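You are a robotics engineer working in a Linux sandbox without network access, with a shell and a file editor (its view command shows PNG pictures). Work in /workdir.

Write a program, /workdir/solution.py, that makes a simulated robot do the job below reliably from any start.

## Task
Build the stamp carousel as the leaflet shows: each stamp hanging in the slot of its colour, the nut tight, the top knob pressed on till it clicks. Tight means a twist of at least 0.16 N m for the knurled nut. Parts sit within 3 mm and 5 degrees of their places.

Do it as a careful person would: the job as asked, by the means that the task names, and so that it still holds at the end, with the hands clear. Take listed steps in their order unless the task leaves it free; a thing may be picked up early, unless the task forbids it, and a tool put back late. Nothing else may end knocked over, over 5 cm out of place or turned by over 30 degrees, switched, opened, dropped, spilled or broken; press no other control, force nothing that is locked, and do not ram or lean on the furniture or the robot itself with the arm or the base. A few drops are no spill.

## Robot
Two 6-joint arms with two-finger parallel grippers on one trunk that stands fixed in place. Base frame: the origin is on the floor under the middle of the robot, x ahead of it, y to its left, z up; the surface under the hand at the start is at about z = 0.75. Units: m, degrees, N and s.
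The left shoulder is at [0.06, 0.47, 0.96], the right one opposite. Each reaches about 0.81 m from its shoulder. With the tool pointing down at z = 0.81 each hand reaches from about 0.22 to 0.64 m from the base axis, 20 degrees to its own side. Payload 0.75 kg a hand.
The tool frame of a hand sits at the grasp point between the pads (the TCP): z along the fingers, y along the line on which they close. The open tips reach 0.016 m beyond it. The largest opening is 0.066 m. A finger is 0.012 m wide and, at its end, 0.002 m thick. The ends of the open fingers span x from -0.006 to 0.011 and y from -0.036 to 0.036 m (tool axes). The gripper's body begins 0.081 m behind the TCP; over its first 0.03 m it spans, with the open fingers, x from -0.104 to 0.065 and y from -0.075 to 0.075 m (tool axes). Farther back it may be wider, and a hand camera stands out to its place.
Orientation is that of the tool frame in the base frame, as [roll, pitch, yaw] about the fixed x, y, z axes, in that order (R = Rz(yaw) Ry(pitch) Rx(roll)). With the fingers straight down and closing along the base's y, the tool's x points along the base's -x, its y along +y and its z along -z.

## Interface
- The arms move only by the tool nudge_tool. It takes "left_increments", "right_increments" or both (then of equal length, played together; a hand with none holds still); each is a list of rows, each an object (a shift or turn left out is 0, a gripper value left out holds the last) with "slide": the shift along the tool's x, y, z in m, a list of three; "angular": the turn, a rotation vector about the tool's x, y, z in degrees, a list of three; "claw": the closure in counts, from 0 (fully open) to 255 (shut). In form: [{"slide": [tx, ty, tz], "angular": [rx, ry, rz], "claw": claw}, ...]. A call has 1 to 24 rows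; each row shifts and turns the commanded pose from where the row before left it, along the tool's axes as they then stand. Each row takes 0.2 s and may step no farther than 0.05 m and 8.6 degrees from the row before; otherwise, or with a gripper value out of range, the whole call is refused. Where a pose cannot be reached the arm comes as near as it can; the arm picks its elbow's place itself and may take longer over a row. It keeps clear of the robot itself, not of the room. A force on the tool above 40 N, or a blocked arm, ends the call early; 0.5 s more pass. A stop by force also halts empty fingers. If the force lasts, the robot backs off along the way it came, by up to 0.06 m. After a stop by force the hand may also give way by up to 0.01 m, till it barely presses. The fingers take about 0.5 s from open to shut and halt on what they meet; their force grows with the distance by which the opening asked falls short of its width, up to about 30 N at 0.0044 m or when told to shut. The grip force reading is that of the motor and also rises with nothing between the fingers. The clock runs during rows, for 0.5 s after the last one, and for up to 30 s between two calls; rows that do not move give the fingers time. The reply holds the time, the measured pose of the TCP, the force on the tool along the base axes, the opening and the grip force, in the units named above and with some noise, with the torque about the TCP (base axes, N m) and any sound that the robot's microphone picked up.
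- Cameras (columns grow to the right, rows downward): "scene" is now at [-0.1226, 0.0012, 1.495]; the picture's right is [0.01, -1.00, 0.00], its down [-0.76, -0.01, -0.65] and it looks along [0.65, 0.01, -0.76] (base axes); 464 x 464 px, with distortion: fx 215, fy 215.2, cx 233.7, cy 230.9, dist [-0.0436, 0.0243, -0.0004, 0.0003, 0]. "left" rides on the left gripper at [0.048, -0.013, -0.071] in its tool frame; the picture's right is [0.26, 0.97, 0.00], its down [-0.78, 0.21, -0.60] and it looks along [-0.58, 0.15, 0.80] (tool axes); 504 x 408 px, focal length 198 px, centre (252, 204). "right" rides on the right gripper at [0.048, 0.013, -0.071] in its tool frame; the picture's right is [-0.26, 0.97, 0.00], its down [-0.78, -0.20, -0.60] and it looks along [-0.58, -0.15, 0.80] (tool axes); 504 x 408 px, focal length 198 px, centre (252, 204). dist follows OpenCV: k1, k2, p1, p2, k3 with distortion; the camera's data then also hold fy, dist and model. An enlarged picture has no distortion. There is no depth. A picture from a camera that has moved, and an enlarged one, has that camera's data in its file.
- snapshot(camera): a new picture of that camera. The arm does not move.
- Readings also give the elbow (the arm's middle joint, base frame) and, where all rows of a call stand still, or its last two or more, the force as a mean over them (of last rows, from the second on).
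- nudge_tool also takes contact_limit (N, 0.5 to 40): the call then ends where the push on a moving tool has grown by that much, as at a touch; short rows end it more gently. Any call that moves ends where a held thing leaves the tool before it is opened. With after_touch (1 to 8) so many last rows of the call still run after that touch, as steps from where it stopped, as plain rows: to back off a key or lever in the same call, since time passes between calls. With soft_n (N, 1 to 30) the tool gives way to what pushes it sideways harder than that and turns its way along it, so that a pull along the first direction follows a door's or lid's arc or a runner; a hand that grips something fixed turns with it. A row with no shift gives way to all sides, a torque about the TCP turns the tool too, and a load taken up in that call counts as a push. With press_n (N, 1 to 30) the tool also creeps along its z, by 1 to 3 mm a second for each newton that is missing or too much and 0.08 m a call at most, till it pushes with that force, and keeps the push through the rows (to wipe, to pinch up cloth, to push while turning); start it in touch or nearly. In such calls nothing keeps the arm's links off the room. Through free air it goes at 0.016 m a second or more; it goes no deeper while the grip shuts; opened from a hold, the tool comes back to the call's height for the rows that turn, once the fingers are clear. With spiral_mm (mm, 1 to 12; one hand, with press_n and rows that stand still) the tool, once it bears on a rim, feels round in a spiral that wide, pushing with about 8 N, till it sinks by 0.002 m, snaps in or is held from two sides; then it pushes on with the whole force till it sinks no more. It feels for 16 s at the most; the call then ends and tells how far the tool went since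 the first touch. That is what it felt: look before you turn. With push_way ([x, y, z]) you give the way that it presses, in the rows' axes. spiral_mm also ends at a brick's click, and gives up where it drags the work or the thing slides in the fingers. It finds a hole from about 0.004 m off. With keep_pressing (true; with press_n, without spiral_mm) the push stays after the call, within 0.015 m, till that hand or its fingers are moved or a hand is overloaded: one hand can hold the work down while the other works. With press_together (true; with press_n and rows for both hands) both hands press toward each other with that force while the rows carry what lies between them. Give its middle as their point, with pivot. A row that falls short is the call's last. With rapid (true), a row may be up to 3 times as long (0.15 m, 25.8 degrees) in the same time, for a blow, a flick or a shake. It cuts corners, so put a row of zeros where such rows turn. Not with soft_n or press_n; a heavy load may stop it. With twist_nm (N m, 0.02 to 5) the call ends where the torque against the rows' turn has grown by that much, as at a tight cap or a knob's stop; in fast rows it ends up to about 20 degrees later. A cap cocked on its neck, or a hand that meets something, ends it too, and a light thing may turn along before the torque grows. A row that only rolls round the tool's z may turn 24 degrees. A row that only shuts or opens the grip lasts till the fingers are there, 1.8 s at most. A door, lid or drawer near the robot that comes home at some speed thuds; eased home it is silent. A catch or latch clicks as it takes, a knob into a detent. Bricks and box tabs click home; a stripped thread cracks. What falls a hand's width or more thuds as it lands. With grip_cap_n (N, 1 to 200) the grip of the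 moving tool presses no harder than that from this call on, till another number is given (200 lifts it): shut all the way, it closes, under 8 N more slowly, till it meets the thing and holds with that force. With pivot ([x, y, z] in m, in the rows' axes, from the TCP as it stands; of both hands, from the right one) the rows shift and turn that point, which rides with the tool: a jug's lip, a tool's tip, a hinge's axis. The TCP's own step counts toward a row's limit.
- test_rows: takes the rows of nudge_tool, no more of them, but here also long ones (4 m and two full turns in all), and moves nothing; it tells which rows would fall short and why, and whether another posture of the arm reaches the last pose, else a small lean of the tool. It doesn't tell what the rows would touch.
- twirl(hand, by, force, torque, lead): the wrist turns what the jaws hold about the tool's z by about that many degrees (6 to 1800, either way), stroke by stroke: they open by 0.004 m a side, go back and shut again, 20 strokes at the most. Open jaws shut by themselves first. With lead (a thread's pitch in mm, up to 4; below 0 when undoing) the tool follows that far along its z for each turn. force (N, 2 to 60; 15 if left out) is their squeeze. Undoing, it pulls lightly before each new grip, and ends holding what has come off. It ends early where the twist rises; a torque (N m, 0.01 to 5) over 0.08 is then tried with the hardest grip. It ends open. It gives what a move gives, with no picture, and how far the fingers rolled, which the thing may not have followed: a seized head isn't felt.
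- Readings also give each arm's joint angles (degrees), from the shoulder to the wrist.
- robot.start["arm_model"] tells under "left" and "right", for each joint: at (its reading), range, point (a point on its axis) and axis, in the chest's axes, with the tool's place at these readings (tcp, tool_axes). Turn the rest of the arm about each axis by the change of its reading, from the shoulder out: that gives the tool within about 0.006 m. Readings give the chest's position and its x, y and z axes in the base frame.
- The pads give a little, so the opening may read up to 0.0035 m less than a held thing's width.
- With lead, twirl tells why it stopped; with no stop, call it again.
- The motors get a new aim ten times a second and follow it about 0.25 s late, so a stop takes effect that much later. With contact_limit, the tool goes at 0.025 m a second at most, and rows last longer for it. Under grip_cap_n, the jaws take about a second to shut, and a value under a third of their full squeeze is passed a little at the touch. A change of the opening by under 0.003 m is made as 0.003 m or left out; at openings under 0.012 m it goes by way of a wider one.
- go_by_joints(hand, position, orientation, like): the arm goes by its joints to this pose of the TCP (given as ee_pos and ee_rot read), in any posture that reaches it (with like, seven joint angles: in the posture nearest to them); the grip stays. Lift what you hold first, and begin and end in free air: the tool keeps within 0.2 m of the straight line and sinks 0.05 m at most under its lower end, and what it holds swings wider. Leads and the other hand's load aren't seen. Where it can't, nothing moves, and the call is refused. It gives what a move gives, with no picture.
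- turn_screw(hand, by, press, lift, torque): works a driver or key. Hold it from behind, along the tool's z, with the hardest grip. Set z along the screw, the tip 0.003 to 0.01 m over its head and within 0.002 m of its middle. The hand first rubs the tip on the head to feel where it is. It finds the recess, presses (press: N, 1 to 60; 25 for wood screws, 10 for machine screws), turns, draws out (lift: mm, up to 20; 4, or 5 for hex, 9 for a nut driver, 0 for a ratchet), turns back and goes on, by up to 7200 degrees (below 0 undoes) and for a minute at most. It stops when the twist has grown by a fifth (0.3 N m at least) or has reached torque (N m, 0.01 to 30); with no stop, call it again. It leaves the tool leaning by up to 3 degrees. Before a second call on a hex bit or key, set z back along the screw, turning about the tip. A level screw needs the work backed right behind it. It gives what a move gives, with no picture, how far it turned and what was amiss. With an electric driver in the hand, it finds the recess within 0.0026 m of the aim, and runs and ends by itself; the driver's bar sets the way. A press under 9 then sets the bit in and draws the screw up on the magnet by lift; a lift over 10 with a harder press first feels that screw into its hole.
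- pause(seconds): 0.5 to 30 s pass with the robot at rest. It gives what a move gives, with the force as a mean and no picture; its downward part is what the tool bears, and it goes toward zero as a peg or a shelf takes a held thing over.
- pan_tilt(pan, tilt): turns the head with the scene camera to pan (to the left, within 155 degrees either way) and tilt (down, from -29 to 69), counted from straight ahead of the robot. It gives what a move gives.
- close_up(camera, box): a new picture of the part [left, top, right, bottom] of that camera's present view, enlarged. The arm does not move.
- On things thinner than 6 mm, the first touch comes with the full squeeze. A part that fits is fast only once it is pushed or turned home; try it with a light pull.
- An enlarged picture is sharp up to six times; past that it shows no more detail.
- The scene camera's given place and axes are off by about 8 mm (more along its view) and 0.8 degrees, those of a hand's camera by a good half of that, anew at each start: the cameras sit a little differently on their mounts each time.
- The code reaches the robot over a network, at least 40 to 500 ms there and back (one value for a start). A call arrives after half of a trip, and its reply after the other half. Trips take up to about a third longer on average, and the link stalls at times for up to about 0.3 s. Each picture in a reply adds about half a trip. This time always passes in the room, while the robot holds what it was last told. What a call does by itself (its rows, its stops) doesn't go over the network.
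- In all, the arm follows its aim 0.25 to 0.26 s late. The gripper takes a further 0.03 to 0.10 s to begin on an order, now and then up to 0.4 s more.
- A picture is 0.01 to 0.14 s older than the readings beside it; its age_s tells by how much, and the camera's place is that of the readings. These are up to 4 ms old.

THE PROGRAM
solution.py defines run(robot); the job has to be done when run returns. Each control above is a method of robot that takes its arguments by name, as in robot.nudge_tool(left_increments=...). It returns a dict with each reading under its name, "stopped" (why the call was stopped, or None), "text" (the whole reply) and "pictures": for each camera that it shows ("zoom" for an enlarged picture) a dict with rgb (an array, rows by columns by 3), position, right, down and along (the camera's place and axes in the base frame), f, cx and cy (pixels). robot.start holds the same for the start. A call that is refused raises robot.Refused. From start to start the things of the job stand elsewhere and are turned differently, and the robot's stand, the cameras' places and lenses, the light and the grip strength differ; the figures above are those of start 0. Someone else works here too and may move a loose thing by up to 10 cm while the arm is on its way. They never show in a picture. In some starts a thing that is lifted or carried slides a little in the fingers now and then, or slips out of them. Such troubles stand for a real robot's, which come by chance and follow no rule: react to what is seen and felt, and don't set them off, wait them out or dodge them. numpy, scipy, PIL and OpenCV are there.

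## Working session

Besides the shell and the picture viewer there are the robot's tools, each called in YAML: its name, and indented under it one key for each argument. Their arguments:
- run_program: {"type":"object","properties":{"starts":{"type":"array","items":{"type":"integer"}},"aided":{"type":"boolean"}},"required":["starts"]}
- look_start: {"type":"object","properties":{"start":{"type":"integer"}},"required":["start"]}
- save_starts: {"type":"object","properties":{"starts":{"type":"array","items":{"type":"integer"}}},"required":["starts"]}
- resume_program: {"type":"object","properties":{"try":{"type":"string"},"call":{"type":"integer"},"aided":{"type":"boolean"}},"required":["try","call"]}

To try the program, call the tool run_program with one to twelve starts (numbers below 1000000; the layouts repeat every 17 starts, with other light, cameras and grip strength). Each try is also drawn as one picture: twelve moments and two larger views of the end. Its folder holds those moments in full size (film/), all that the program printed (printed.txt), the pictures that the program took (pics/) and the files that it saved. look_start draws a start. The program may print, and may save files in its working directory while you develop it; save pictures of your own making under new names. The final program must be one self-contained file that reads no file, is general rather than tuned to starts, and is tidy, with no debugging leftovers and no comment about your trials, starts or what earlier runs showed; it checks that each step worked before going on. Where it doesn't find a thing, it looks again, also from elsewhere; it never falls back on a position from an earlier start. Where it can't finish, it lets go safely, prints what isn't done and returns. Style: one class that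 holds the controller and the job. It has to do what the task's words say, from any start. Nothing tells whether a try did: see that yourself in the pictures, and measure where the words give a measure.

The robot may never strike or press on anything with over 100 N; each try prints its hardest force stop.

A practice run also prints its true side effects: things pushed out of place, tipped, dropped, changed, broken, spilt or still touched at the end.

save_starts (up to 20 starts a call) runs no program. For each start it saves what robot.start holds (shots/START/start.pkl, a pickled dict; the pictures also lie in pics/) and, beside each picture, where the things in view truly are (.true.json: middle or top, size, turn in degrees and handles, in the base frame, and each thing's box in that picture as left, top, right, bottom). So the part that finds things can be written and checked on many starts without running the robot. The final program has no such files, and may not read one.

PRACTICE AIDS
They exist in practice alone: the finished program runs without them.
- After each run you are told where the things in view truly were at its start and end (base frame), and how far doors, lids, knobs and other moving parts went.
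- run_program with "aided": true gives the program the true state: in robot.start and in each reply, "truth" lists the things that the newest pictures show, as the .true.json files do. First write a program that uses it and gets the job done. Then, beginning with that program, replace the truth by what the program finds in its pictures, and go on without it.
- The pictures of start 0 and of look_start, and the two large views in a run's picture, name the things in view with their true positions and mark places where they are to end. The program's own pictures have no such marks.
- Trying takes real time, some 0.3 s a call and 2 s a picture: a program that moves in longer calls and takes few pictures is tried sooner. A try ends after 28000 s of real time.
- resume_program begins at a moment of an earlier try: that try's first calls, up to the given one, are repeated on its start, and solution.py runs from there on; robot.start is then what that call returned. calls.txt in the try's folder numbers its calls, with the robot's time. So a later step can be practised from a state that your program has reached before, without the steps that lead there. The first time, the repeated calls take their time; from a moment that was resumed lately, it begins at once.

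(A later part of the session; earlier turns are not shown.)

```bash
cd /workdir; cat dev/src/00_head* dev/src/10_kin* dev/src/20_motion*
```

```text
"""Builds the stamp carousel with two soft arms, guided by their cameras.

The cameras and arms are calibrated against the parts first. Every part is then
found by fitting its outline to the pictures, picked up, checked in the hand,
put in its place and checked there.
"""
from itertools import product
from types import SimpleNamespace as Record

import cv2
import numpy as np
from scipy.optimize import linear_sum_assignment
from scipy.spatial.transform import Rotation

MM = 1e-3
DEG = np.pi / 180
UP = np.array([0.0, 0.0, 1.0])


class StampCarousel:
    """The controller of the robot and the job."""

    DESK = 0.750
    TRAY = 0.755
    RIM = 0.764
    WALL = 4 * MM
    TRAY_SIZE = np.array([104, 164]) * MM
    PEGS = np.array([(55, -95, 0), (1, -95, 0)]) * MM
    BASE_FRONT, BASE_TOP = 0.165, 0.89
    ABOVE_PARTS = 0.805
    ABOVE_CLUTTER = 0.845
    OPENING = 0.066
    PLAY = 0.014
    EASY_TILT = 28
    HAND = 0.2
    STRETCH = 0.58
    FOLDED = 0.21
    STRAIGHT_ELBOW = 24 * DEG
    STRAIGHT_WRIST = 28 * DEG
    STIFFNESS = np.array([43, 265, 227, 10, 37, 10])
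    # Round parts in mm: the convex bodies that they are turned from, and circles on these, all as (radius, height).
    CAP = [(11, -17.8), (11, -2.1), (10.7, -1.05), (9.95, -0.3), (8.9, 0)]
    HUB = [(15, 6), (15, 19.6)]
    PARTS = {
        "stamp": ([[(12.6, 0), (14, 2), (14, 10.4), (13.6, 11.4), (12.8, 11.9)], [(4.25, 16), (4.25, 34)],
                   [(radius, height + 52) for radius, height in CAP]], [(5.3, 52)]),
        "cap": ([CAP], [(6.5, 0)]),
        "dot": ([], [(7, 0)]),
        "short sleeve": ([[(9, 0), (9, 36)]], [(4.6, 36), (4.6, 0)]),
        "long sleeve": ([[(9, 0), (9, 50)]], [(4.6, 50), (4.6, 0)]),
        "washer": ([[(12, 0), (12, 8.6)]], [(4.6, 8.6)]),
        "nut": ([[(14.8, 4), (14.8, 14)], [(7, 0), (7, 4)]], [(4.5, 13.8), (4.3, 0)]),
        "knob": ([[(8, 0), (12, 4), (13, 15), (11, 22), (5.8, 25.4), (0.5, 26)]], [(4.3, 0)]),
        "foot": ([[(61, 0), (61, 7.5)], [(4, 18), (4, 177.7)]], []),
        "post": ([[(3.9, -14), (3.9, -1.2), (2.9, 0)]], [(2.9, 0)]),
        "large disc": ([HUB], [(4.5, 19.6)]),
        "small disc": ([HUB], [(4.5, 19.6)]),
        "large disc rim": ([HUB], [(4.5, 19.6), (75, 6)]),
        "small disc rim": ([HUB], [(4.5, 19.6), (60, 6)]),
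    }
    # The circle (radius, height) on which a part shows its colour.
    PAINT = {"stamp": (8.3, 52), "cap": (8.3, 0), "dot": (3.5, 0), "short sleeve": (7, 36), "long sleeve": (7, 50),
             "washer": (8.3, 8.6), "nut": (10, 14), "knob": (8, 23)}
    # A usual reading of the white of a stamp's label, and colours in per cent of it.
    WHITE = np.array([190, 188, 180])
    COLOURS = {
        "red": (70, 25, 23), "orange": (91, 55, 28), "yellow": (93, 81, 26), "green": (29, 53, 31),
        "blue": (24, 36, 69), "purple": (45, 32, 62), "pink": (88, 58, 71), "teal": (23, 56, 58),
        "white": (92, 92, 92), "brown": (42, 30, 24), "gray": (53, 55, 57), "black": (22, 22, 23),
        "short sleeve": (65, 66, 70), "long sleeve": (65, 66, 70), "washer": (100, 100, 100),
        "nut": (58, 46, 20), "knob": (22, 22, 24),
    }
    # The width at which a part is held and how far the fingertips go below its top, in mm.
    GRIPS = {"stamp": (22, 14), "short sleeve": (18, 16), "long sleeve": (18, 18), "washer": (24, 6.5),
             "nut": (29.5, 9.5), "knob": (26, 19), "large disc": (30, 11.5), "small disc": (30, 11.5)}
    # Leans in degrees at which a part that is not upright comes to rest.
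    FALLEN = {"stamp": (94, 180), "short sleeve": (90,), "long sleeve": (90,), "washer": (90,), "nut": (90, 180),
              "knob": (90, 150)}
    REVERSIBLE = ("short sleeve", "long sleeve", "washer")
    STACK = ("short sleeve", "large disc", "long sleeve", "small disc", "washer", "nut", "knob")
    # Radii in mm of a disc's rim, of the seats in its slots and of the ring of dots, the dots' own
    # radius, and the slots' colours, anticlockwise from above.
    DISCS = {
        "large disc": Record(rim=75, seat=60, ring=39.5, dot=7.4,
                             colours=("red", "orange", "yellow", "green", "blue", "purple")),
        "small disc": Record(rim=60, seat=45, ring=26, dot=6.5,
                             colours=("pink", "teal", "white", "brown", "gray", "black")),
    }
    PITCH = 1.25
    THREAD = 10
    TIGHT = 0.2
    LIFT = 6.2 * MM
    TIPS = 18.5
    DOME = 18
    PLATE = 6
    SHOULDER = 34
    SLOT = 5.2
    # A finger as half spaces (normal in the tool's axes, bound in mm), y counted from its inner face.
    FINGER = np.array([(0, -1, 0, -0.3), (0, 0, 1, 18.5), (1, 0, 0.36, 16), (-1, 0, 0.36, 12), (0, 1, 0.27, 8),
                       (0, 0, -1, 55)])

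    def __init__(self, robot):
        self.robot = robot
        self.troubles = (RuntimeError, ValueError, LookupError, cv2.error, robot.Refused)
        self.state = robot.start
        self.things = {}
        self.studied = []
        self.shapes = {kind: self.make_shape(kind) for kind in self.PARTS}
        self.shapes["tray"] = self.make_tray()
        self.trays, self.pegs = [], []
        self.head = Record(name="scene", errors=np.zeros(6),
                           spread=np.r_[[10 * MM] * 3, [1 * DEG] * 3])
        self.head.lens = self.make_view(self.head, robot.start["pictures"]["scene"])
        self.arms = [self.make_arm(name) for name in ("left", "right")]
        self.left, self.right = self.arms
        self.survey = []
        self.failed_grasps = []
        self.clicked = False
        self.stock = None
        self.back = 0.5
        self.done = 0

    # ------------------------------------------------------------------ kinematics

    @staticmethod
    def spin(vector):
        return cv2.Rodrigues(np.asarray(vector, float))[0]

    @staticmethod
    def angle_of(matrix):
        return cv2.Rodrigues(np.ascontiguousarray(matrix))[0].ravel()

    @staticmethod
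    def unit(vectors):
        return vectors / np.maximum(np.linalg.norm(vectors, axis=-1, keepdims=True), 1e-12)

    @staticmethod
    def frame(columns):
        u, _, vt = np.linalg.svd(np.array(columns, float).T)
        return u @ vt

    @staticmethod
    def cross(a, b):
        first, second = [1, 2, 0], [2, 0, 1]
        return a[..., first] * b[..., second] - a[..., second] * b[..., first]

    def make_arm(self, name):
        start = self.robot.start
        model, chest = start["arm_model"][name], np.array(start["chest position"])
        joints = [0, 1, 3, 4, 5, 6]
        arm = Record(
            name=name, joints=joints, held=None, command=None, droop=np.zeros(6), trips=0,
            zero=np.radians(model["at"])[joints], limits=np.radians(model["range"])[joints],
            points=np.array(model["point"])[joints] + chest, axes=self.unit(np.array(model["axis"])[joints]),
            tcp=np.array(model["tcp"]) + chest, tool=self.frame(model["tool_axes"]),
            # Joint offsets, bending of three joints under their load, shift and turn of the camera.
            errors=np.zeros(15),
            spread=np.r_[[2 * DEG] * 6, [0.1 * DEG, 0.2 * DEG, 1 * DEG], [4 * MM] * 3, [0.5 * DEG] * 3])
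        arm.shoulder = arm.points[1]
        self.read(arm)
        position, rotation = self.reading(arm)
        picture = start["pictures"][name]
        arm.mount = (rotation.T @ (picture["position"] - position),
                     rotation.T @ self.frame([picture[key] for key in ("right", "down", "along")]))
        arm.lens = self.make_view(arm, picture)
        return arm

    def chain(self, arm, q):
        """The tool's pose at these joint angles, with each joint's axis and a point on it."""
        rotation, shift = np.eye(3), np.zeros(3)
        axes, points = np.empty((6, 3)), np.empty((6, 3))
        for j in range(6):
            axes[j], points[j] = rotation @ arm.axes[j], rotation @ arm.points[j] + shift
            rotation = rotation @ self.spin(arm.axes[j] * (q[j] - arm.zero[j]))
            shift = points[j] - rotation @ arm.points[j]
        return rotation @ arm.tcp + shift, rotation @ arm.tool, axes, points

    def jacobian(self, point, axes, points):
        return np.vstack([self.cross(axes, point - points).T, axes.T])

    def load(self, arm, q):
        """The torque of the arm's weight on each joint, in N m."""
        _, rotation, axes, points = self.chain(arm, q)
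        weights = np.array([7.85, 7.36, 8.34])
        centres = np.array([0.3 * points[1] + 0.7 * points[2], (points[2] + points[4]) / 2,
                            points[4] + 0.08 * rotation[:, 2]])
        torque = np.zeros(6)
        for first, j in enumerate((1, 2, 4)):
            lever = weights[first:] @ (centres[first:] - points[j])
            torque[j] = lever[0] * axes[j, 1] - lever[1] * axes[j, 0]
        return torque

    def bend(self, arm, q):
        """How far each link truly lies from its motor's reading."""
        offset = arm.errors[:6].copy()
        offset[[1, 2, 4]] += arm.errors[6:9] * self.load(arm, q)[[1, 2, 4]]
        return offset

    def tool(self, arm, q=None):
        """The calibrated pose of the tool."""
        q = arm.q if q is None else q
        return self.chain(arm, q + self.bend(arm, q))[:2]

    def reading(self, arm):
        return (np.array(self.state[arm.name + "_ee_pos"]),
                Rotation.from_euler("xyz", self.state[arm.name + "_ee_rot"], degrees=True).as_matrix())

    def joints_at(self, arm, position, rotation, near):
        """Joint angles close to near that match a pose of the readings."""
        now, turned, axes, points = self.chain(arm, near)
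        weight = np.repeat([1 / (0.1 * MM), 1 / (0.04 * DEG)], 3)
        system = self.jacobian(now, axes, points) * weight[:, None]
        miss = np.r_[position - now, self.angle_of(rotation @ turned.T)] * weight
        return near + np.linalg.solve(system.T @ system + np.eye(6) / (0.15 * DEG) ** 2, system.T @ miss)

    def read(self, arm):
        coarse = np.radians(self.state[arm.name + "_joint angles"])[arm.joints]
        arm.q = self.joints_at(arm, *self.reading(arm), coarse)
        arm.width = self.state[arm.name + "_width"]

    # ------------------------------------------------------------------ motion

    def call(self, control, **arguments):
        self.state = getattr(self.robot, control)(**arguments)
        self.clicked |= any(sound in str(self.state.get("heard")) for sound in ("snap", "click"))
        for arm in self.arms:
            self.read(arm)
            if arm.held:
                position, rotation = self.tool(arm)
                arm.held.thing.position = position + rotation @ arm.held.point
                arm.held.thing.rotation = rotation @ arm.held.rotation
        return self.state

    @staticmethod
    def bare(tilt, reach=0.0):
        """The hold of an empty hand: a point on the tool's axis, and up in the tool's axes at this tilt."""
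        return Record(point=np.array([0, 0, reach]), up=-np.array([np.sin(tilt * DEG), 0, np.cos(tilt * DEG)]))

    def pose(self, arm, point, hold, turn=0.0):
        """The pose that has the hold upright at the point, the tool facing away from the shoulder but for turn."""
        side = self.unit(np.array([0, 1.0, 0]) - hold.up[1] * hold.up)
        bearing = np.arctan2(*(point - arm.shoulder)[1::-1]) + turn * DEG
        rotation = self.spin(UP * bearing) @ np.array([self.cross(side, hold.up), side, hold.up])
        return Record(point=np.array(point, float), rotation=rotation, local=hold.point)

    def stretch(self, arm, pose):
        """How far the wrist is from the shoulder in this pose."""
        return np.linalg.norm(pose.point - pose.rotation @ (pose.local + UP * self.HAND) - arm.shoulder)

    def within_reach(self, arm, pose, slack=8 * MM):
        """The pose, drawn toward the shoulder as far as is needed to reach it."""
        wrist = pose.point - pose.rotation @ (pose.local + UP * self.HAND) - arm.shoulder
        beyond = np.hypot(*wrist[:2]) - np.sqrt(max((self.STRETCH + slack - 1e-6) ** 2 - wrist[2] ** 2, 0))
        return Record(point=pose.point - max(beyond, 0) * self.unit(wrist * [1, 1, 0]),
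                      rotation=pose.rotation, local=pose.local)

    def solve(self, arm, pose, q):
        """Joint readings for a pose. Its turn about the vertical gives way to keep the forearm's roll small."""
        weight = 1 / np.array([0.1 * MM] * 3 + [0.1 * DEG, 0.1 * DEG, 8 * DEG])
        roll = np.eye(6)[3] / (20 * DEG) ** 2
        for _ in range(15):
            true = q + self.bend(arm, q)
            position, rotation, axes, points = self.chain(arm, true)
            point = position + rotation @ pose.local
            lean = self.cross(rotation @ pose.rotation[2], UP)
            miss = np.r_[pose.point - point, lean[:2], self.angle_of(pose.rotation @ rotation.T)[2]] * weight
            system = self.jacobian(point, axes, points) * weight[:, None]
            step = np.linalg.solve(system.T @ system + np.diag(roll + 1), system.T @ miss - roll * true)
            q = np.clip(q + step * min(1, 0.3 / np.abs(step).max()), *arm.limits.T)
            q[2] = max(q[2], self.STRAIGHT_ELBOW)
            if np.abs(step).max() < 0.03 * DEG:
                break
        return q

    def comfortable(self, arm, pose):
        """Whether the arm reaches the pose with neither its elbow nor its wrist close to straight."""
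        if self.stretch(arm, pose) > self.STRETCH:
            return False
        bearing = np.arctan2(*(pose.point - arm.shoulder)[1::-1])
        q = self.solve(arm, pose, np.radians([0, 20, 90, 0, 70, 0]) + np.eye(6)[0] * self.heading(arm, bearing))
        inside = np.all(np.abs(q - arm.limits.mean(axis=1)) < np.ptp(arm.limits, axis=1) / 2 - 3 * DEG)
        return inside and q[4] > self.STRAIGHT_WRIST and abs(q[3]) < 55 * DEG and q[1] > -50 * DEG

    def heading(self, arm, bearing):
        """The first joint's reading that points the arm this way."""
        return arm.zero[0] + (bearing - np.arctan2(*(arm.tcp - arm.shoulder)[1::-1])) * np.sign(arm.axes[0, 2])

    def present(self, arm, local):
        position, rotation = self.tool(arm)
        return Record(point=position + rotation @ local, rotation=rotation, local=local)

    def between(self, arm, first, last, pace):
        """Poses from after the first to the last, at most pace apart, on an arc about the shoulder."""
        ends, down = [], np.diag([-1.0, 1, -1])
        for pose in (first, last):
            x, y, z = pose.point - arm.shoulder
            bearing = np.arctan2(y, x)
            ends.append(np.r_[bearing, np.hypot(x, y), z, self.angle_of(self.spin(-UP * bearing) @ pose.rotation @ down)])
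        change, poses = ends[1] - ends[0], []
        count = int(max(np.linalg.norm(last.point - first.point) / pace,
                        (np.linalg.norm(change[3:]) + abs(change[0])) / (pace * 200 * DEG))) + 1
        for share in np.arange(1, count + 1) / count:
            bearing, radius, z, *turn = ends[0] + share * change
            poses.append(self.within_reach(arm, Record(
                point=arm.shoulder + [radius * np.cos(bearing), radius * np.sin(bearing), z],
                rotation=self.spin(UP * bearing) @ self.spin(turn) @ down, local=last.local)))
        return poses

    def lead(self, arm, q, way):
        """The command that brings the joints to q against their sag and, going this way, their friction."""
        load = self.load(arm, q)
        sag = np.array([0, -0.12 - 0.17 * load[1], -0.1 * load[2], 0, -0.35 * load[4], 0])
        friction = np.array([0.11, 0.5 + 0.087 * abs(load[1]), 0.38, 0.1, 0.15, 0.1])
        return q + (sag + friction * way) * DEG + arm.droop

    def send(self, arm, commands, rest=2, **options):
        """Plays joint commands as rows, rounded as the robot rounds them so that its commanded pose stays known."""
        rows, ends = [], []
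        position, rotation = arm.command
        for q in commands:
            goal, turned = self.chain(arm, q)[:2]
            count = int(max(np.linalg.norm(goal - position) / 0.048,
                            np.linalg.norm(self.angle_of(rotation.T @ turned)) / (8.3 * DEG))) + 1
            for left in range(count, 0, -1):
                slide = np.round(rotation.T @ (goal - position) / left, 4)
                angular = np.round(self.angle_of(rotation.T @ turned) / DEG / left, 2)
                rows.append({"slide": slide.tolist(), "angular": angular.tolist()})
                position, rotation = position + rotation @ slide, rotation @ self.spin(angular * DEG)
                ends.append((position, rotation))
        rows += [{"slide": [0, 0, 0]}] * rest
        ends += [(position, rotation)] * rest
        for first in range(0, len(rows), 24):
            reply = self.call("nudge_tool", **{arm.name + "_increments": rows[first:first + 24]}, **options)
            arm.command = ends[:first + 24][-1]
            if reply["stopped"] or "out of reach" in reply["text"]:
                self.anchor(arm)
                raise RuntimeError(f"the {arm.name} arm stopped: {reply['stopped'] or 'out of reach'}")

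    def follow(self, arm, poses, rest=2, push=0.0, **options):
        """Moves through the poses, taking up each joint's friction as it changes its way and pushing down with push N."""
        q, held_at, commands = arm.q, arm.q, []
        for pose in poses:
            pose = self.within_reach(arm, pose, 0.012)
            q = self.solve(arm, pose, q)
            position, rotation = self.tool(arm, q)
            if np.linalg.norm(position + rotation @ pose.local - pose.point) > 8 * MM:
                raise RuntimeError(f"the {arm.name} arm cannot take a pose")
            way = np.clip((q - held_at) / (0.05 * DEG), -1, 1)
            give = -push * self.jacobian(pose.point, *self.chain(arm, q + self.bend(arm, q))[2:])[2] / self.STIFFNESS
            if not commands and len(poses) > 1:
                commands.append(self.lead(arm, arm.q, 0.9 * way) + give)
            held_at = np.where(np.abs(way) == 1, q, held_at)
            commands.append(self.lead(arm, q, way) + give)
        self.send(arm, commands, rest, **options)
        return q

    def miss(self, arm, pose):
        return pose.point - self.present(arm, pose.local).point

    def settle(self, arm, pose, tolerance):
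        """Corrects the pose until it is met within the tolerance, in mm sideways and in height."""
        extra = np.zeros(3)
        for _ in range(6):
            miss = self.miss(arm, pose)
            if np.hypot(*miss[:2]) < tolerance[0] * MM and abs(miss[2]) < tolerance[1] * MM:
                return
            if np.linalg.norm(miss) > 9 * MM:
                raise RuntimeError(f"the {arm.name} arm does not get to its place")
            extra = 0.7 * extra + 0.4 * np.clip(miss, -3 * MM, 3 * MM)
            self.follow(arm, [self.shifted(pose, share * (extra + miss) - miss) for share in (0.3, 0.6, 0.85, 1)])

    def move(self, arm, pose, pace=0.008, tolerance=None, **options):
        """Goes straight to a pose nearby, pace metres a row."""
        self.follow(arm, self.between(arm, self.present(arm, pose.local), pose, pace), **options)
        if tolerance:
            self.settle(arm, pose, tolerance)

    @staticmethod
    def shifted(pose, shift):
        return Record(point=pose.point + shift, rotation=pose.rotation, local=pose.local)

    def anchor(self, arm):
        """Gives the arm a known commanded pose where it stands."""
        for q in (self.lead(arm, arm.q, 0), arm.q):
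            position, rotation = self.chain(arm, q)[:2]
            position, angles = position.round(4), Rotation.from_matrix(rotation).as_euler("xyz", degrees=True).round(1)
            arm.command = position, Rotation.from_euler("xyz", angles, degrees=True).as_matrix()
            try:
                self.call("go_by_joints", hand=arm.name, position=position.tolist(), orientation=angles.tolist(),
                          like=np.degrees(np.insert(q, 2, 0)).tolist())
                return
            except self.robot.Refused:
                continue

    def open_to(self, arm, width):
        """Sets the opening of the fingers; 0 shuts them with their full force."""
        claw = 255 if width == 0 else int(np.clip(252 * (1 - width / self.OPENING), 0, 252))
        reply = self.call("nudge_tool", **{arm.name + "_increments": [{"claw": claw}, {"claw": claw}]})
        if reply["stopped"]:
            self.anchor(arm)

    # ------------------------------------------------------------------ keeping clear

    def hull(self, arm, width):
        """Points on the gripper, in the tool's axes."""
        x, y, z = arm.mount[0] + arm.errors[-6:-3]
        boxes = [((-27, 30), (-75, 75), (-115, -81)), ((-25, 25), (-30, 30), (-165, -115)),
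                 ((-104, -55), (-22, 22), (-142, -100)), ((-55, -25), (-15, 15), (-135, -108)),
                 ((x / MM - 10, x / MM + 19), (y / MM - 13, y / MM + 13), (z / MM - 25, z / MM + 7))]
        for side in (-1, 1):
            for level in (self.TIPS, 8, 0, -10, -20, -30, -40, -50, -65):
                depth = max(level, -50)
                boxes.append(((-11.5 + 0.36 * depth, 15.5 - 0.36 * depth),
                              sorted(side * (width / 2 / MM + np.array([0, 7 - 0.27 * depth]))), (level, level)))
        lines = [[np.linspace(low, high, int(np.ceil((high - low) / (5 if box[2][0] > 0 else 14.5))) + 1)
                  for low, high in box] for box in boxes]
        return np.vstack([np.stack(np.meshgrid(*each), axis=-1).reshape(-1, 3) for each in lines]) * MM

    def cylinders(self, thing):
        """Upright cylinders (x, y, radius, top) around a part."""
        radius, bottom, top = self.shapes[thing.kind].bulk.T
        axis = thing.rotation[:, 2]
        middle, half, lean = thing.position + np.outer((bottom + top) / 2, axis), (top - bottom) / 2, np.hypot(*axis[:2])
        return np.c_[middle[:, :2], radius + half * lean, middle[:, 2] + half * abs(axis[2]) + radius * lean]

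    def obstacles(self, skip=None):
        """The cylinders around the pegs and all parts that no hand holds."""
        return np.vstack([np.zeros((0, 4)), *self.pegs, *(self.cylinders(thing) for name, thing in self.things.items()
                                                          if name != skip and thing.place not in ("hand", "lost"))])

    def off_trays(self, points):
        """How far points lie outside the trays, seen from above; below zero inside."""
        return np.min([np.ones(points.shape[:-1])] + [
            (np.abs((points - tray.position) @ tray.rotation[:, :2]) - self.TRAY_SIZE).max(axis=-1)
            for tray in self.trays], axis=0)

    def level_at(self, points):
        return np.where(self.off_trays(points) < 0, self.TRAY, self.DESK)

    def gaps(self, points, cylinders):
        """How far points lie from each of the cylinders and, last, from the trays' rims, seen from above."""
        return np.c_[np.hypot(points[:, :1] - cylinders[:, 0], points[:, 1:2] - cylinders[:, 1]) - cylinders[:, 2],
                     np.abs(self.off_trays(points) + self.WALL / 2) - self.WALL / 2]

    def clearance(self, poses, points, cylinders, floor=0.0):
        """The least distance between points of the tool, in any of these poses, and the cylinders, rims or floor.

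        The gripper's housing also has to clear the robot's base and whatever stands behind the trays.
        """
        least, housing = 1.0, points[:, 2] < -0.098
        for pose in poses:
            world = pose.point + (points - pose.local) @ pose.rotation.T
            near = cylinders[np.hypot(*(cylinders[:, :2] - pose.point[:2]).T) < cylinders[:, 2] + 0.3]
            aside, above = self.gaps(world, near), world[:, 2:] - np.r_[near[:, 3], self.RIM]
            gaps = np.hypot(np.maximum(aside, 0), np.maximum(above, 0)) + np.minimum(np.maximum(aside, above), 0)
            x, _, z = world[housing].T
            least = min(least, gaps.min(), world[:, 2].min() - floor,
                        np.maximum(self.back - x, z - self.ABOVE_CLUTTER).min(),
                        np.maximum(x - self.BASE_FRONT, z - self.BASE_TOP).min())
        return least

    def skin(self, kind):
        """Points on the top and bottom faces of the cylinders around a part, in its own axes."""
        return np.vstack([self.circle(radius, height, 8 * MM)[0] for outer, *heights in self.shapes[kind].bulk
                          for radius in np.arange(outer, 0, -10 * MM) for height in heights])

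    def carried(self, arm):
        """Points on the gripper and on what it holds."""
        points, held = self.hull(arm, arm.width), arm.held
        return np.vstack([points, held.point + self.skin(held.thing.kind) @ held.rotation.T]) if held else points

    def travel(self, arm, goal, margin=0.014, parking=False):
        """Goes to a pose anywhere: up, across and down, no higher than is needed to keep clear of the parts.

        How far the joints end from their aims teaches how much this arm droops.
        """
        if not parking:
            self.park(self.other(arm))
        start = self.present(arm, goal.local)
        points, cylinders = self.carried(arm), self.obstacles()
        ends = min(self.clearance([start, goal], points, cylinders) - 2 * MM, margin)
        best = None
        for height in np.arange(max(start.point[2], goal.point[2]), 1.15, 0.015).tolist() or [1.15]:
            tops = [self.within_reach(arm, Record(point=np.r_[pose.point[:2], height], rotation=pose.rotation,
                                                  local=goal.local)) for pose in (start, goal)]
            across = self.between(arm, *tops, 0.012)
            room = min(self.clearance(across, points, cylinders, self.ABOVE_PARTS) - margin,
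                       self.clearance(self.between(arm, tops[1], goal, 0.012), points, cylinders) - ends)
            if best is None or room > best[0] + MM:
                best = room, tops
            if room >= 0:
                break
        first, second = best[1]
        poses = []
        for origin, target, pace in ((start, first, 0.022), (first, second, 0.032), (second, goal, 0.02)):
            if np.linalg.norm(target.point - origin.point) > MM or target is second:
                poses += self.between(arm, origin, target, pace) + [target]
        aim = self.follow(arm, poses[:-1])
        if not parking:
            arm.trips += 1
            arm.droop += np.clip(aim - arm.q, -0.7 * DEG, 0.7 * DEG) / min(arm.trips + 2, 25)

    def park(self, arm):
        """Moves the hand beside its shoulder, out of the way of the other hand and of the scene camera."""
        spot = arm.shoulder + [0.24, 0.1 * arm.shoulder[1], 0.06]
        if np.linalg.norm(self.tool(arm)[0] - spot) > 0.03:
            self.travel(arm, self.pose(arm, spot, self.bare(0)), margin=0.03, parking=True)

    def other(self, arm):
        return self.right if arm is self.left else self.left
```

```bash
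cd /workdir; cat dev/src/30_vision* dev/src/40_calib*
```

```text
    # ------------------------------------------------------------------ pictures

    def make_view(self, eye, picture):
        view = Record(eye=eye, rgb=picture["rgb"], maps={}, f=picture["f"],
                      things=[Record(**vars(thing)) for thing in self.things.values()],
                      centre=np.array([picture["cx"], picture["cy"]]),
                      given=(np.array(picture["position"]),
                             self.frame([picture[key] for key in ("right", "down", "along")])))
        if eye is not self.head:
            rotation = view.given[1] @ eye.mount[1].T
            view.q = self.joints_at(eye, view.given[0] - rotation @ eye.mount[0], rotation, eye.q)
            view.width = eye.width
        self.place_camera(view)
        return view

    def place_camera(self, view):
        eye = view.eye
        if eye is self.head:
            view.tool, mount = (np.zeros(3), np.eye(3)), view.given
        else:
            view.tool, mount = self.tool(eye, view.q), eye.mount
        view.position = view.tool[0] + view.tool[1] @ (mount[0] + eye.errors[-6:-3])
        view.rotation = view.tool[1] @ self.spin(eye.errors[-3:]) @ mount[1]

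    @staticmethod
    def project(view, points):
        local = (points - view.position) @ view.rotation
        return view.centre + view.f * local[..., :2] / np.maximum(local[..., 2:], 1e-3)

    def look(self, eye, point=None, size=0.0):
        """A new picture; with points, enlarged so that it shows size metres around them."""
        if point is None:
            return self.make_view(eye, self.robot.snapshot(camera=eye.name)["pictures"][eye.name])
        whole = eye.lens
        if eye is not self.head:
            whole.q = eye.q
        self.place_camera(whole)
        extent = np.array(whole.rgb.shape[1::-1])
        around = size * np.vstack([np.eye(3), -np.eye(3)])
        corners = np.clip(self.project(whole, (np.reshape(point, (-1, 1, 3)) + around).reshape(-1, 3)), 0, extent)
        part = np.clip(np.max(np.ptp(corners, axis=0) / extent), 1 / 6, 1)
        middle = (corners.min(axis=0) + corners.max(axis=0)) / 2
        corner = np.clip(middle - part * extent / 2, 0, (1 - part) * extent)
        box = [int(round(value)) for value in np.r_[corner, corner + part * extent]]
        return self.make_view(eye, self.robot.close_up(camera=eye.name, box=box)["pictures"]["zoom"])

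    def layer(self, view, level):
        """The smoothed picture at 1 / 2**level of its size, and the size of its grain."""
        if not view.maps:
            self.studied.append(view)
            if len(self.studied) > 20:
                self.studied.pop(0).maps.clear()
        if ("layer", level) not in view.maps:
            image = view.rgb.astype(np.float32)
            if level:
                image = cv2.resize(image, None, fx=0.5 ** level, fy=0.5 ** level, interpolation=cv2.INTER_AREA)
            image = cv2.GaussianBlur(image, (0, 0), 0.7)
            grain = np.median(np.linalg.norm(image[::3, 2::3] - image[::3, :-2:3], axis=2)) / 2
            view.maps["layer", level] = image, 1.5 * grain + 0.5
        return view.maps["layer", level]

    def grain_map(self, view, level):
        """Strength and doubled direction of the picture's edges, as one complex number a pixel."""
        if ("edges", level) not in view.maps:
            image, grain = self.layer(view, level)
            slope = (cv2.Sobel(image, cv2.CV_32F, 1, 0) + 1j * cv2.Sobel(image, cv2.CV_32F, 0, 1)) / 8
            edges = (slope ** 2).sum(axis=2) / ((np.abs(slope) ** 2).sum(axis=2) + grain ** 2)
            edges[[0, -1]] = edges[:, [0, -1]] = 0
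            view.maps["edges", level] = edges.astype(np.complex64)
        return view.maps["edges", level]

    def colour_at(self, view, points, percentile=50):
        """The colour at these points, or None if too few of them are in sight."""
        seen = self.in_sight(view, points)
        if seen.sum() < 10:
            return None
        column, row = self.project(view, points[seen]).astype(int).T
        return np.percentile(view.rgb[row, column], percentile, axis=0) + 1

    def mottle(self, view, patches):
        """How much the colour varies within each patch of points, from 0 to 1."""
        pixels = self.project(view, patches).astype(np.float32) / 2 - 0.5
        colours = cv2.remap(self.layer(view, 1)[0], pixels, None, cv2.INTER_LINEAR, borderMode=cv2.BORDER_REPLICATE)
        spread = np.linalg.norm(colours.std(axis=1), axis=1)
        return spread / (spread + 10)

    @staticmethod
    def tint(colours):
        return (colours + 6) / (colours + 6).sum(axis=-1, keepdims=True)

    def paint(self, thing, count=24):
        """Points that show a thing's colour: on its top, or within that end if it is not upright."""
        radius, height = np.array(self.PAINT[thing.kind]) * MM
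        if thing.rotation[2, 2] < 0.7:
            radius, height = 0.7 * radius, height - 0.8 * radius
        angle = np.arange(count) * 2 * np.pi / count
        return thing.position + np.c_[radius * np.cos(angle), radius * np.sin(angle), [height] * count] @ thing.rotation.T

    # ------------------------------------------------------------------ outlines

    @staticmethod
    def circle(radius, height, spacing=1.2 * MM, centre=(0, 0), span=(0, 2 * np.pi)):
        count = int(np.clip(radius * (span[1] - span[0]) / spacing, 6, 90))
        angle = span[0] + (np.arange(count) + 0.5) * (span[1] - span[0]) / count
        cos, sin, zero = np.cos(angle), np.sin(angle), np.zeros(count)
        return (np.c_[centre[0] + radius * cos, centre[1] + radius * sin, zero + height],
                np.c_[-sin, cos, zero])

    def make_shape(self, kind):
        """A part's sections, the cylinders (radius, bottom, top) around its bodies and all of it, and its fixed edges."""
        bodies, rings = self.PARTS[kind]
        sections = [np.array([(0, body[0][1]), *body, (0, body[-1][1])]) * MM for body in bodies]
        bulk = solids = np.array([(section[:, 0].max(), section[0, 1], section[-1, 1]) for section in sections]).reshape(-1, 3)
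        curves = [self.circle(radius * MM, height * MM) for radius, height in rings]
        if kind in self.DISCS:
            disc, top = self.DISCS[kind], self.PLATE * MM
            rim, seat, slot = disc.rim * MM, disc.seat * MM, self.SLOT * MM
            along = np.linspace(seat + MM, rim - 4 * MM, 4)
            petal = [self.circle(rim, top, 5 * MM, span=(9 * MM / rim, np.pi / 3 - 9 * MM / rim)),
                     self.circle(disc.dot * MM, top, 2.5 * MM, (disc.ring * MM, 0)),
                     self.circle(slot, top, 2.5 * MM, (seat, 0), (np.pi / 2, 1.5 * np.pi))]
            petal += [(np.c_[along, [side] * 4, [top] * 4], np.tile([1.0, 0, 0], (4, 1))) for side in (-slot, slot)]
            bulk = np.vstack([solids, [rim, 0, top]])
            for k in range(6):
                turn = self.spin(UP * k * np.pi / 3).T
                curves += [(points @ turn, tangents @ turn) for points, tangents in petal]
        return Record(bodies=[self.make_body(section) for section in sections], solids=solids, bulk=bulk,
                      curves=[np.vstack(part) for part in zip(*curves, np.zeros((2, 0, 3)))],
                      radius=max([*bulk[:, 0], *(radius * MM for radius, _ in rings)]), height=solids[:, 2].max(initial=0))

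    def make_tray(self):
        """A tray's shape: four lines along each side, with the normals of the faces that meet there."""
        lines, corner, top = [], np.r_[self.TRAY_SIZE, 0], self.RIM - self.DESK - MM / 2
        for out in np.array([(1.0, 0, 0), (-1, 0, 0), (0, 1, 0), (0, -1, 0)]):
            along = self.cross(UP, out)
            run = np.arange(8 * MM - abs(along @ corner), abs(along @ corner) - 7 * MM, 8 * MM)[:, None] * along
            for inset, height, *normals in ((0, 0, -UP, out), (0, top, out, UP), (self.WALL, top, UP, -out),
                                            (self.WALL, self.TRAY - self.DESK, -out, -UP)):
                lines.append((run + out * (corner - inset) + UP * height,
                              *(np.tile(way, (len(run), 1)) for way in (along, *normals)), np.zeros(len(run), bool)))
        body = Record(section=np.zeros((0, 2)), circles=[np.concatenate(part) for part in zip(*lines)])
        return Record(bodies=[body], solids=[], bulk=[], curves=np.zeros((2, 0, 3)), radius=np.hypot(*corner[:2]), height=0)

    def make_body(self, section):
        """The circles at the corners of a section, with the normals of the faces that meet there."""
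        sides, circles = self.unit(np.diff(section, axis=0)), []
        for corner, before, after in zip(section[1:-1], sides, sides[1:]):
            points, tangents = self.circle(*corner, 1.5 * MM)
            normals = [self.cross(tangents, UP) * rise - UP * flare for flare, rise in (before, after)]
            circles.append((points, tangents, *normals, np.full(len(points), before @ after < np.cos(38 * DEG))))
        return Record(section=section, circles=[np.concatenate(part) for part in zip(*circles)])

    @staticmethod
    def behind(points, eye, solids):
        """Which of the points one of these cylinders hides from the eye."""
        ray = eye - points
        rise = np.where(np.abs(ray[:, 2]) < 1e-9, 1e-9, ray[:, 2])
        nearest = -(points[:, :2] * ray[:, :2]).sum(axis=1) / np.maximum((ray[:, :2] ** 2).sum(axis=1), 1e-12)
        hidden = np.zeros(len(points), bool)
        inset = 0.3 * MM
        for radius, bottom, top in solids:
            enter, leave = np.sort([(bottom + inset - points[:, 2]) / rise, (top - inset - points[:, 2]) / rise], axis=0)
            enter, leave = np.maximum(enter, 0), np.minimum(leave, 1)
            closest = points[:, :2] + np.clip(nearest, enter, leave)[:, None] * ray[:, :2]
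            hidden |= (enter < leave) & (np.linalg.norm(closest, axis=1) < radius - inset)
        return hidden

    def body_outline(self, body, eye):
        """Points and tangents of the edges and of the silhouette that an eye sees of a convex turned body."""
        points, tangents, below, above, sharp = body.circles
        below, above = (((eye - points) * normal).sum(axis=1) > 0 for normal in (below, above))
        seen = (below ^ above) | (below & sharp)
        curves, distance = [(points[seen], tangents[seen])], np.hypot(*eye[:2]) + 1e-9
        for (radius, height), (flare, rise) in zip(body.section[1:-2], np.diff(body.section[1:-1], axis=0)):
            cosine = (radius + flare * (eye[2] - height) / rise) / distance
            count = min(round(np.hypot(flare, rise) * distance / np.linalg.norm(eye) / (1.5 * MM)), 45)
            for side in (-1, 1) if count and abs(cosine) < 1 else ():
                angle = np.arctan2(eye[1], eye[0]) + side * np.arccos(cosine)
                outward = np.array([np.cos(angle), np.sin(angle), 0])
                line, shares = outward * flare + UP * rise, (np.arange(count)[:, None] + 0.5) / count
                curves.append((outward * radius + UP * height + shares * line, np.tile(self.unit(line), (count, 1))))
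        return [np.vstack(part) for part in zip(*curves)]

    def outline(self, shape, eye):
        """Points and tangents of the edges that an eye sees of a shape, all in the shape's axes."""
        curves = []
        for number, (points, tangents) in enumerate([self.body_outline(body, eye) for body in shape.bodies] + [shape.curves]):
            seen = ~self.behind(points, eye, [solid for other, solid in enumerate(shape.solids) if other != number])
            curves.append((points[seen], tangents[seen]))
        return [np.vstack(part) for part in zip(*curves)]

    def in_sight(self, view, points):
        """Which points lie in the picture and not behind the camera's own fingers."""
        pixels = self.project(view, points)
        seen = np.all((pixels > 3) & (pixels < np.array(view.rgb.shape[1::-1]) - 3), axis=1)
        seen &= (points - view.position) @ view.rotation[:, 2] > 0.02
        if view.eye is self.head:
            return seen
        eye = (view.position - view.tool[0]) @ view.tool[1]
        ends = (points - view.tool[0]) @ view.tool[1]
        for side in (-1, 1):
            normals = self.FINGER[:, :3] * [1, side, 1]
            bounds = self.FINGER[:, 3] * MM + self.FINGER[:, 1] * view.width / 2
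            room, speed = bounds - normals @ eye, (ends - eye) @ normals.T
            reach = room / np.where(np.abs(speed) < 1e-9, 1e-9, speed)
            enter = np.where(speed < 0, reach, 0).max(axis=1)
            leave = np.where(speed >= 0, reach, 1).min(axis=1)
            seen &= enter >= np.minimum(leave, 1)
        return seen

    def visible(self, view, thing, points):
        """Which points of the thing are in sight and behind no other part."""
        seen = self.in_sight(view, points)
        ray = self.middle(thing) - view.position
        for other in view.things:
            shape, lever = self.shapes[other.kind], self.middle(other) - view.position
            aside = np.linalg.norm(self.cross(lever, self.unit(ray)))
            reach = sum(np.hypot(each.radius, each.height / 2) for each in (shape, self.shapes[thing.kind]))
            if other.name != thing.name and other.place != "lost" and aside < reach:
                seen &= ~self.behind((points - other.position) @ other.rotation,
                                     (view.position - other.position) @ other.rotation, shape.bulk)
        return seen

    def middle(self, thing):
        return thing.position + thing.rotation[:, 2] * self.shapes[thing.kind].height / 2

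    def contour(self, view, thing):
        """The thing's visible edge points, and the direction in which each is measured."""
        points, tangents = self.outline(self.shapes[thing.kind], (view.position - thing.position) @ thing.rotation)
        points = thing.position + points @ thing.rotation.T
        across = self.unit(self.cross(points - view.position, tangents @ thing.rotation.T))
        return points, across

    def edges(self, view, thing, reach):
        """Finds the picture's edges within reach of the thing's outline.

        Returns how each moves with the thing's shift and turn, its offset, its strength and the pixel size.
        """
        points, across = self.contour(view, thing)
        seen = self.visible(view, thing, points)
        if seen.sum() < 8:
            return None
        points, across = points[seen], across[seen]
        normal = (across @ view.rotation)[:, :2]
        pixel = (points - view.position) @ view.rotation[:, 2] * np.linalg.norm(normal, axis=1) / view.f
        normal = self.unit(normal)
        size = np.median(pixel)
        reach = max(reach, 1.6 * size)
        level = int(np.clip(np.log2(reach / size / 3), 0, 3))
        image, grain = self.layer(view, level)
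        steps = np.linspace(-1.2, 1.2, 25) * reach
        spots = (self.project(view, points)[:, None] + steps[:, None] * (normal / pixel[:, None])[:, None]) / 2 ** level
        profile = sum(cv2.remap(image, (spots - 0.5 + side * normal[:, None, ::-1] * [1, -1]).astype(np.float32), None,
                                cv2.INTER_CUBIC, borderMode=cv2.BORDER_REPLICATE) for side in (-1, 0, 1)) / 3
        step = steps[1] - steps[0]
        slope = np.linalg.norm(profile[:, 2:] - profile[:, :-2], axis=2) * (pixel * 2 ** level / (2 * step))[:, None]
        before, peak, after = slope[:, :-2], slope[:, 1:-1], slope[:, 2:]
        merit = (peak >= before) * (peak > after) * peak / (peak + 3 * grain) * np.exp(-(steps[2:-2] / reach) ** 2)
        best = np.arange(len(points)), merit.argmax(axis=1)
        before, peak, after = before[best], peak[best], after[best]
        offset = steps[2:-2][best[1]] + step * np.clip((after - before) / (2 * (2 * peak - before - after) + 1e-9), -1, 1)
        strength = (merit[best] > 0) * peak ** 2 / (peak ** 2 + grain ** 2)
        return np.c_[across, self.cross(points - thing.position, across)], offset, strength, size

    def fit(self, views, thing, shift=(3, 3, 0.5), turn=(0, 0, 0), reaches=(2.0, 1.2, 0.7, 0.6), axes=np.eye(3)):
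        """A copy of the thing, moved onto its edges. It may shift and turn by about so many mm and degrees."""
        found = Record(**vars(thing))
        both = np.kron(np.eye(2), axes)
        prior = both / (np.r_[np.array(shift) * MM, np.array(turn) * DEG] + 1e-6) ** 2 @ both.T
        for reach in np.array(reaches) * MM:
            sightings = [self.edges(view, found, reach) for view in views]
            used = [view for view, edges in zip(views, sightings) if edges]
            sightings = [edges for edges in sightings if edges]
            if not sightings:
                found.quality = found.support = 0
                return found
            rows, offset, strength = (np.concatenate(part) for part in list(zip(*sightings))[:3])
            pixel = np.concatenate([np.full(len(edges[1]), edges[3]) for edges in sightings])
            moved = np.r_[found.position - thing.position, self.angle_of(found.rotation @ thing.rotation.T)]
            scale, step = np.maximum(0.35 * reach, 0.5 * pixel), np.zeros(6)
            for _ in range(4):
                weight = strength / (1 + ((offset - rows @ step) / scale) ** 2) ** 2 / (3 * scale) ** 2
                step = np.linalg.solve((rows.T * weight) @ rows + prior, rows.T @ (weight * offset) - prior @ moved)
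            found.position, found.rotation = found.position + step[:3], self.spin(step[3:]) @ found.rotation
        found.support = len(offset)
        found.quality = np.average([self.match(view, found) for view in used], weights=[len(edges[1]) for edges in sightings])
        return found

    def match(self, view, thing):
        return self.evidence(view, thing, np.zeros((1, 3)), 0.7 * MM, True)[0]

    def evidence(self, view, thing, shifts, step, masked=False):
        """How well the thing's outline matches the picture at each of these shifts, from -1 to 1."""
        points, across = self.contour(view, thing)
        pick = np.flatnonzero(self.visible(view, thing, points)) if masked else np.arange(len(points))
        if len(pick) < 8:
            return np.zeros(len(shifts))
        pick = pick[np.linspace(0, len(pick) - 1, min(len(pick), 110)).astype(int)]
        normal = across[pick] @ view.rotation
        normal = normal[:, 0] - 1j * normal[:, 1]
        local = ((points[pick] - view.position) @ view.rotation).astype(np.float32)
        level = int(np.clip(np.log2(step * view.f / max(local[:, 2].mean(), 0.02)) + 0.2, 0, 3))
        edges = self.grain_map(view, level)
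        moved = (shifts @ view.rotation).astype(np.float32)
        scale = np.float32(view.f / 2 ** level) / np.maximum(local[:, 2] + moved[:, 2:], np.float32(0.02))
        column, row = (np.clip((local[:, k] + moved[:, k:k + 1]) * scale + np.float32(view.centre[k] / 2 ** level),
                               0, edges.shape[1 - k] - 1).astype(np.int32) for k in (0, 1))
        pattern = ((normal / np.abs(normal)) ** 2 / len(pick)).astype(np.complex64)
        return (edges.ravel()[row * edges.shape[1] + column] @ pattern).real

    @staticmethod
    def grid(radius, step):
        line = np.arange(-round(radius / step), round(radius / step) + 1) * step
        return np.stack([*np.meshgrid(line, line, indexing="ij"), np.zeros((len(line),) * 2)], axis=-1)

    @staticmethod
    def make_thing(kind, position, name=None, place="desk", **more):
        return Record(kind=kind, name=name or kind, position=np.array(position, float), rotation=np.eye(3),
                      quality=0, support=0, place=place, **more)

    @staticmethod
    def moved(thing, shift):
        return Record(**{**vars(thing), "position": thing.position + shift})

    def resting(self, kind, spot, level, lean=0.0, yaw=0.0, name=None):
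        """A part on a surface, its middle above the spot and its top leaning by lean toward the bearing yaw."""
        thing = self.make_thing(kind, [0, 0, 0], name)
        thing.rotation = self.spin(UP * yaw) @ self.spin([0, lean, 0])
        lowest = min((body.section @ [-abs(np.sin(lean)), np.cos(lean)]).min() for body in self.shapes[kind].bodies)
        thing.position = np.r_[spot - self.middle(thing)[:2], level - lowest]
        return thing

    def sweep(self, views, model, low, high, count, step=1.5 * MM, taken=()):
        """The best places in a rectangle of the desk for a part that rests at the origin, away from the taken things."""
        shape = self.shapes[model.kind]
        distance = min(np.linalg.norm(view.position - np.r_[(low + high) / 2, self.DESK]) for view in views)
        patch = self.grid(min(0.09 * distance, np.max(high - low) / 2), step)
        pitch = len(patch) * step
        centres = [np.arange(low[k] + pitch / 2, high[k] + pitch / 2, pitch) for k in (0, 1)]
        scores = np.zeros((len(centres[0]), len(centres[1]), *patch.shape[:2]), np.float32)
        for i, j in np.ndindex(*scores.shape[:2]):
            thing = self.moved(model, [centres[0][i], centres[1][j], 0])
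            spots = self.middle(thing) + patch.reshape(-1, 3)
            total, seen = np.zeros(len(spots)), np.zeros(len(spots))
            for view in views:
                inside = self.in_sight(view, spots)
                if inside.any():
                    total[inside] += np.maximum(self.evidence(view, thing, patch.reshape(-1, 3)[inside], step), 0) ** 3
                    seen += inside
            scores[i, j] = np.cbrt(total / np.maximum(seen, 1)).reshape(patch.shape[:2])
        scores = scores.transpose(0, 2, 1, 3).reshape(len(centres[0]) * len(patch), -1)
        origin = np.array([centres[0][0], centres[1][0], 0]) + patch[0, 0]
        for other in taken:
            i, j = (self.middle(other) - origin)[:2] / step
            cv2.circle(scores, (int(j), int(i)), int((self.shapes[other.kind].radius + shape.radius / 2) / step), 0, -1)
        places = []
        for _ in range(count):
            i, j = np.unravel_index(scores.argmax(), scores.shape)
            places.append(self.moved(model, origin + [i * step, j * step, 0]))
            places[-1].score = scores[i, j]
            cv2.circle(scores, (int(j), int(i)), int(min(shape.radius, 20 * MM) / step), 0, -1)
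        return places

    def search(self, views, thing, radius, step=1.0 * MM, yaws=(0,)):
        """A copy of the thing at its best match within radius, turned by one of the yaws."""
        shifts = self.grid(radius, step).reshape(-1, 3)
        best = Record(score=-1)
        for yaw in yaws:
            trial = Record(**vars(thing))
            trial.rotation = self.spin(UP * yaw) @ thing.rotation
            scores = np.mean([self.evidence(view, trial, shifts, step, radius < 12 * MM) for view in views], axis=0)
            trial.position, trial.score = thing.position + shifts[scores.argmax()], scores.max()
            best = max(best, trial, key=lambda found: found.score)
        return best

    # ------------------------------------------------------------------ calibration

    def make_marks(self, views):
        """Landmarks: the top of each stamp and each dot of the discs, with the tint that these views show."""
        marks = []
        for thing in self.things.values():
            if thing.kind == "stamp":
                marks.append(self.make_thing("cap", thing.position + UP * self.shapes["stamp"].height, thing.name,
                                             level=self.TRAY + 51 * MM, play=2.5 * MM))
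            elif thing.kind in self.DISCS:
                marks += [self.make_thing("dot", self.slot_point(thing, slot, self.DISCS[thing.kind].ring), thing.name,
                                          level=self.TRAY + self.PLATE * MM, play=0.1 * MM) for slot in range(6)]
        for mark in marks:
            mark.view = self.seeing(views, mark)[0]
            mark.tint = self.tint(self.colour_at(mark.view, self.paint(mark)))
        return marks

    def sighting(self, view, mark, position, doubt):
        local = (position - view.position) @ view.rotation
        return Record(view=view, mark=mark, ray=self.unit(local), doubt=np.hypot(doubt, 0.2 * local[2] / view.f))

    def match_marks(self, view, marks, radius):
        """Where the view shows the marks: all shift alike within radius, each by its outline and its tint."""
        step, slack = 1.5 * MM, 7
        shifts = self.grid(radius, step)
        flat, image, maps = shifts.reshape(-1, 3), self.layer(view, 0)[0], []
        for mark in marks:
            pixels = self.project(view, self.paint(mark, 6) + flat[:, None]).astype(np.float32)
            tints = self.tint(cv2.remap(image, pixels, None, cv2.INTER_NEAREST).mean(axis=1))
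            alike = np.exp(-(np.linalg.norm(tints - mark.tint, axis=1) / 0.13) ** 2)
            maps.append((np.maximum(self.evidence(view, mark, flat, step), 0) * alike).reshape(shifts.shape[:2]))
        disc = cv2.getStructuringElement(cv2.MORPH_ELLIPSE, (2 * slack + 1,) * 2)
        total = sum(cv2.dilate(scores.astype(np.float32), disc) ** 2 for scores in maps)
        near = np.linalg.norm(shifts - flat[cv2.GaussianBlur(total, (0, 0), 3).argmax()], axis=2) <= (slack + 3) * step
        return [(mark, mark.position + shifts[near][scores[near].argmax()])
                for mark, scores in zip(marks, maps) if scores[near].max() > 0.3]

    def sight_marks(self, view, marks, radius=0):
        """The directions in which a view sees the marks, looked for within radius."""
        seen = [mark for mark, inside in zip(marks, self.in_sight(view, np.array([m.position for m in marks])))
                if inside and self.unit(view.position - mark.position)[2] > 0.25]
        guesses = self.match_marks(view, seen, radius) if radius and seen else [(mark, mark.position) for mark in seen]
        sightings = []
        for mark, position in guesses:
            found = self.fit([view], self.make_thing(mark.kind, position, mark.name), (3, 3, 3),
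                             reaches=(1.8, 1.0, 0.7) if radius else (1.0, 0.7))
            if found.quality > 0.5 and found.support > 0.75 * len(self.contour(view, found)[0]):
                sightings.append(self.sighting(view, mark, found.position, 0.15 * MM))
        return sightings

    def camera_motion(self, view):
        """How the camera shifts and turns with each of its eye's errors."""
        motion = np.kron(np.eye(2), view.tool[1])
        if view.eye is self.head:
            return motion
        arm = view.eye
        joints = self.jacobian(view.position, *self.chain(arm, view.q + self.bend(arm, view.q))[2:])
        return np.hstack([joints, (joints * self.load(arm, view.q))[:, [1, 2, 4]], motion])

    def adjust(self, sightings, marks, tolerances=(8, 4, 2, 1.5, 1.5)):
        """Finds the errors of the arms and cameras, and the marks' places, that explain the sightings."""
        eyes = self.arms + [self.head]
        columns, size = {}, 0
        for item, count in [(eye, len(eye.errors)) for eye in eyes] + [(mark, 3) for mark in marks]:
            columns[id(item)], size = slice(size, size + count), size + count
        views = list({id(sighting.view): sighting.view for sighting in sightings}.values())
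        spread = np.concatenate([eye.spread for eye in eyes] + [[1, 1, mark.play] for mark in marks])
        for tolerance in tolerances:
            motions = {id(view): self.camera_motion(view) for view in views}
            rows, misses = np.zeros((len(sightings), 3, size)), np.zeros((len(sightings), 3))
            for row, miss, sighting in zip(rows, misses, sightings):
                view, mark = sighting.view, sighting.mark
                ray, lever = view.rotation @ sighting.ray, mark.position - view.position
                across = (np.eye(3) - np.outer(ray, ray)) / sighting.doubt
                motion = motions[id(view)]
                miss[:] = across @ lever
                row[:, columns[id(mark)]] = across
                row[:, columns[id(view.eye)]] = -across @ (motion[:3] + self.cross(motion[3:].T, lever).T)
                sighting.miss = np.linalg.norm(miss) * sighting.doubt
            prior = np.concatenate([eye.errors for eye in eyes] + [[0, 0, m.position[2] - m.level] for m in marks])
            rows, step = rows.reshape(-1, size), np.zeros(size)
            for stage in (4, 2, 1):
                left = np.linalg.norm(misses + (rows @ step).reshape(-1, 3), axis=1)
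                weighted = rows.T * np.repeat(1 / (1 + (left / (stage * tolerance)) ** 2), 3)
                step = -np.linalg.solve(weighted @ rows + np.diag(spread ** -2), weighted @ misses.ravel() + prior / spread ** 2)
            for eye in eyes:
                eye.errors += step[columns[id(eye)]]
            for mark in marks:
                mark.position = mark.position + step[columns[id(mark)]]
            for view in views:
                self.place_camera(view)
```

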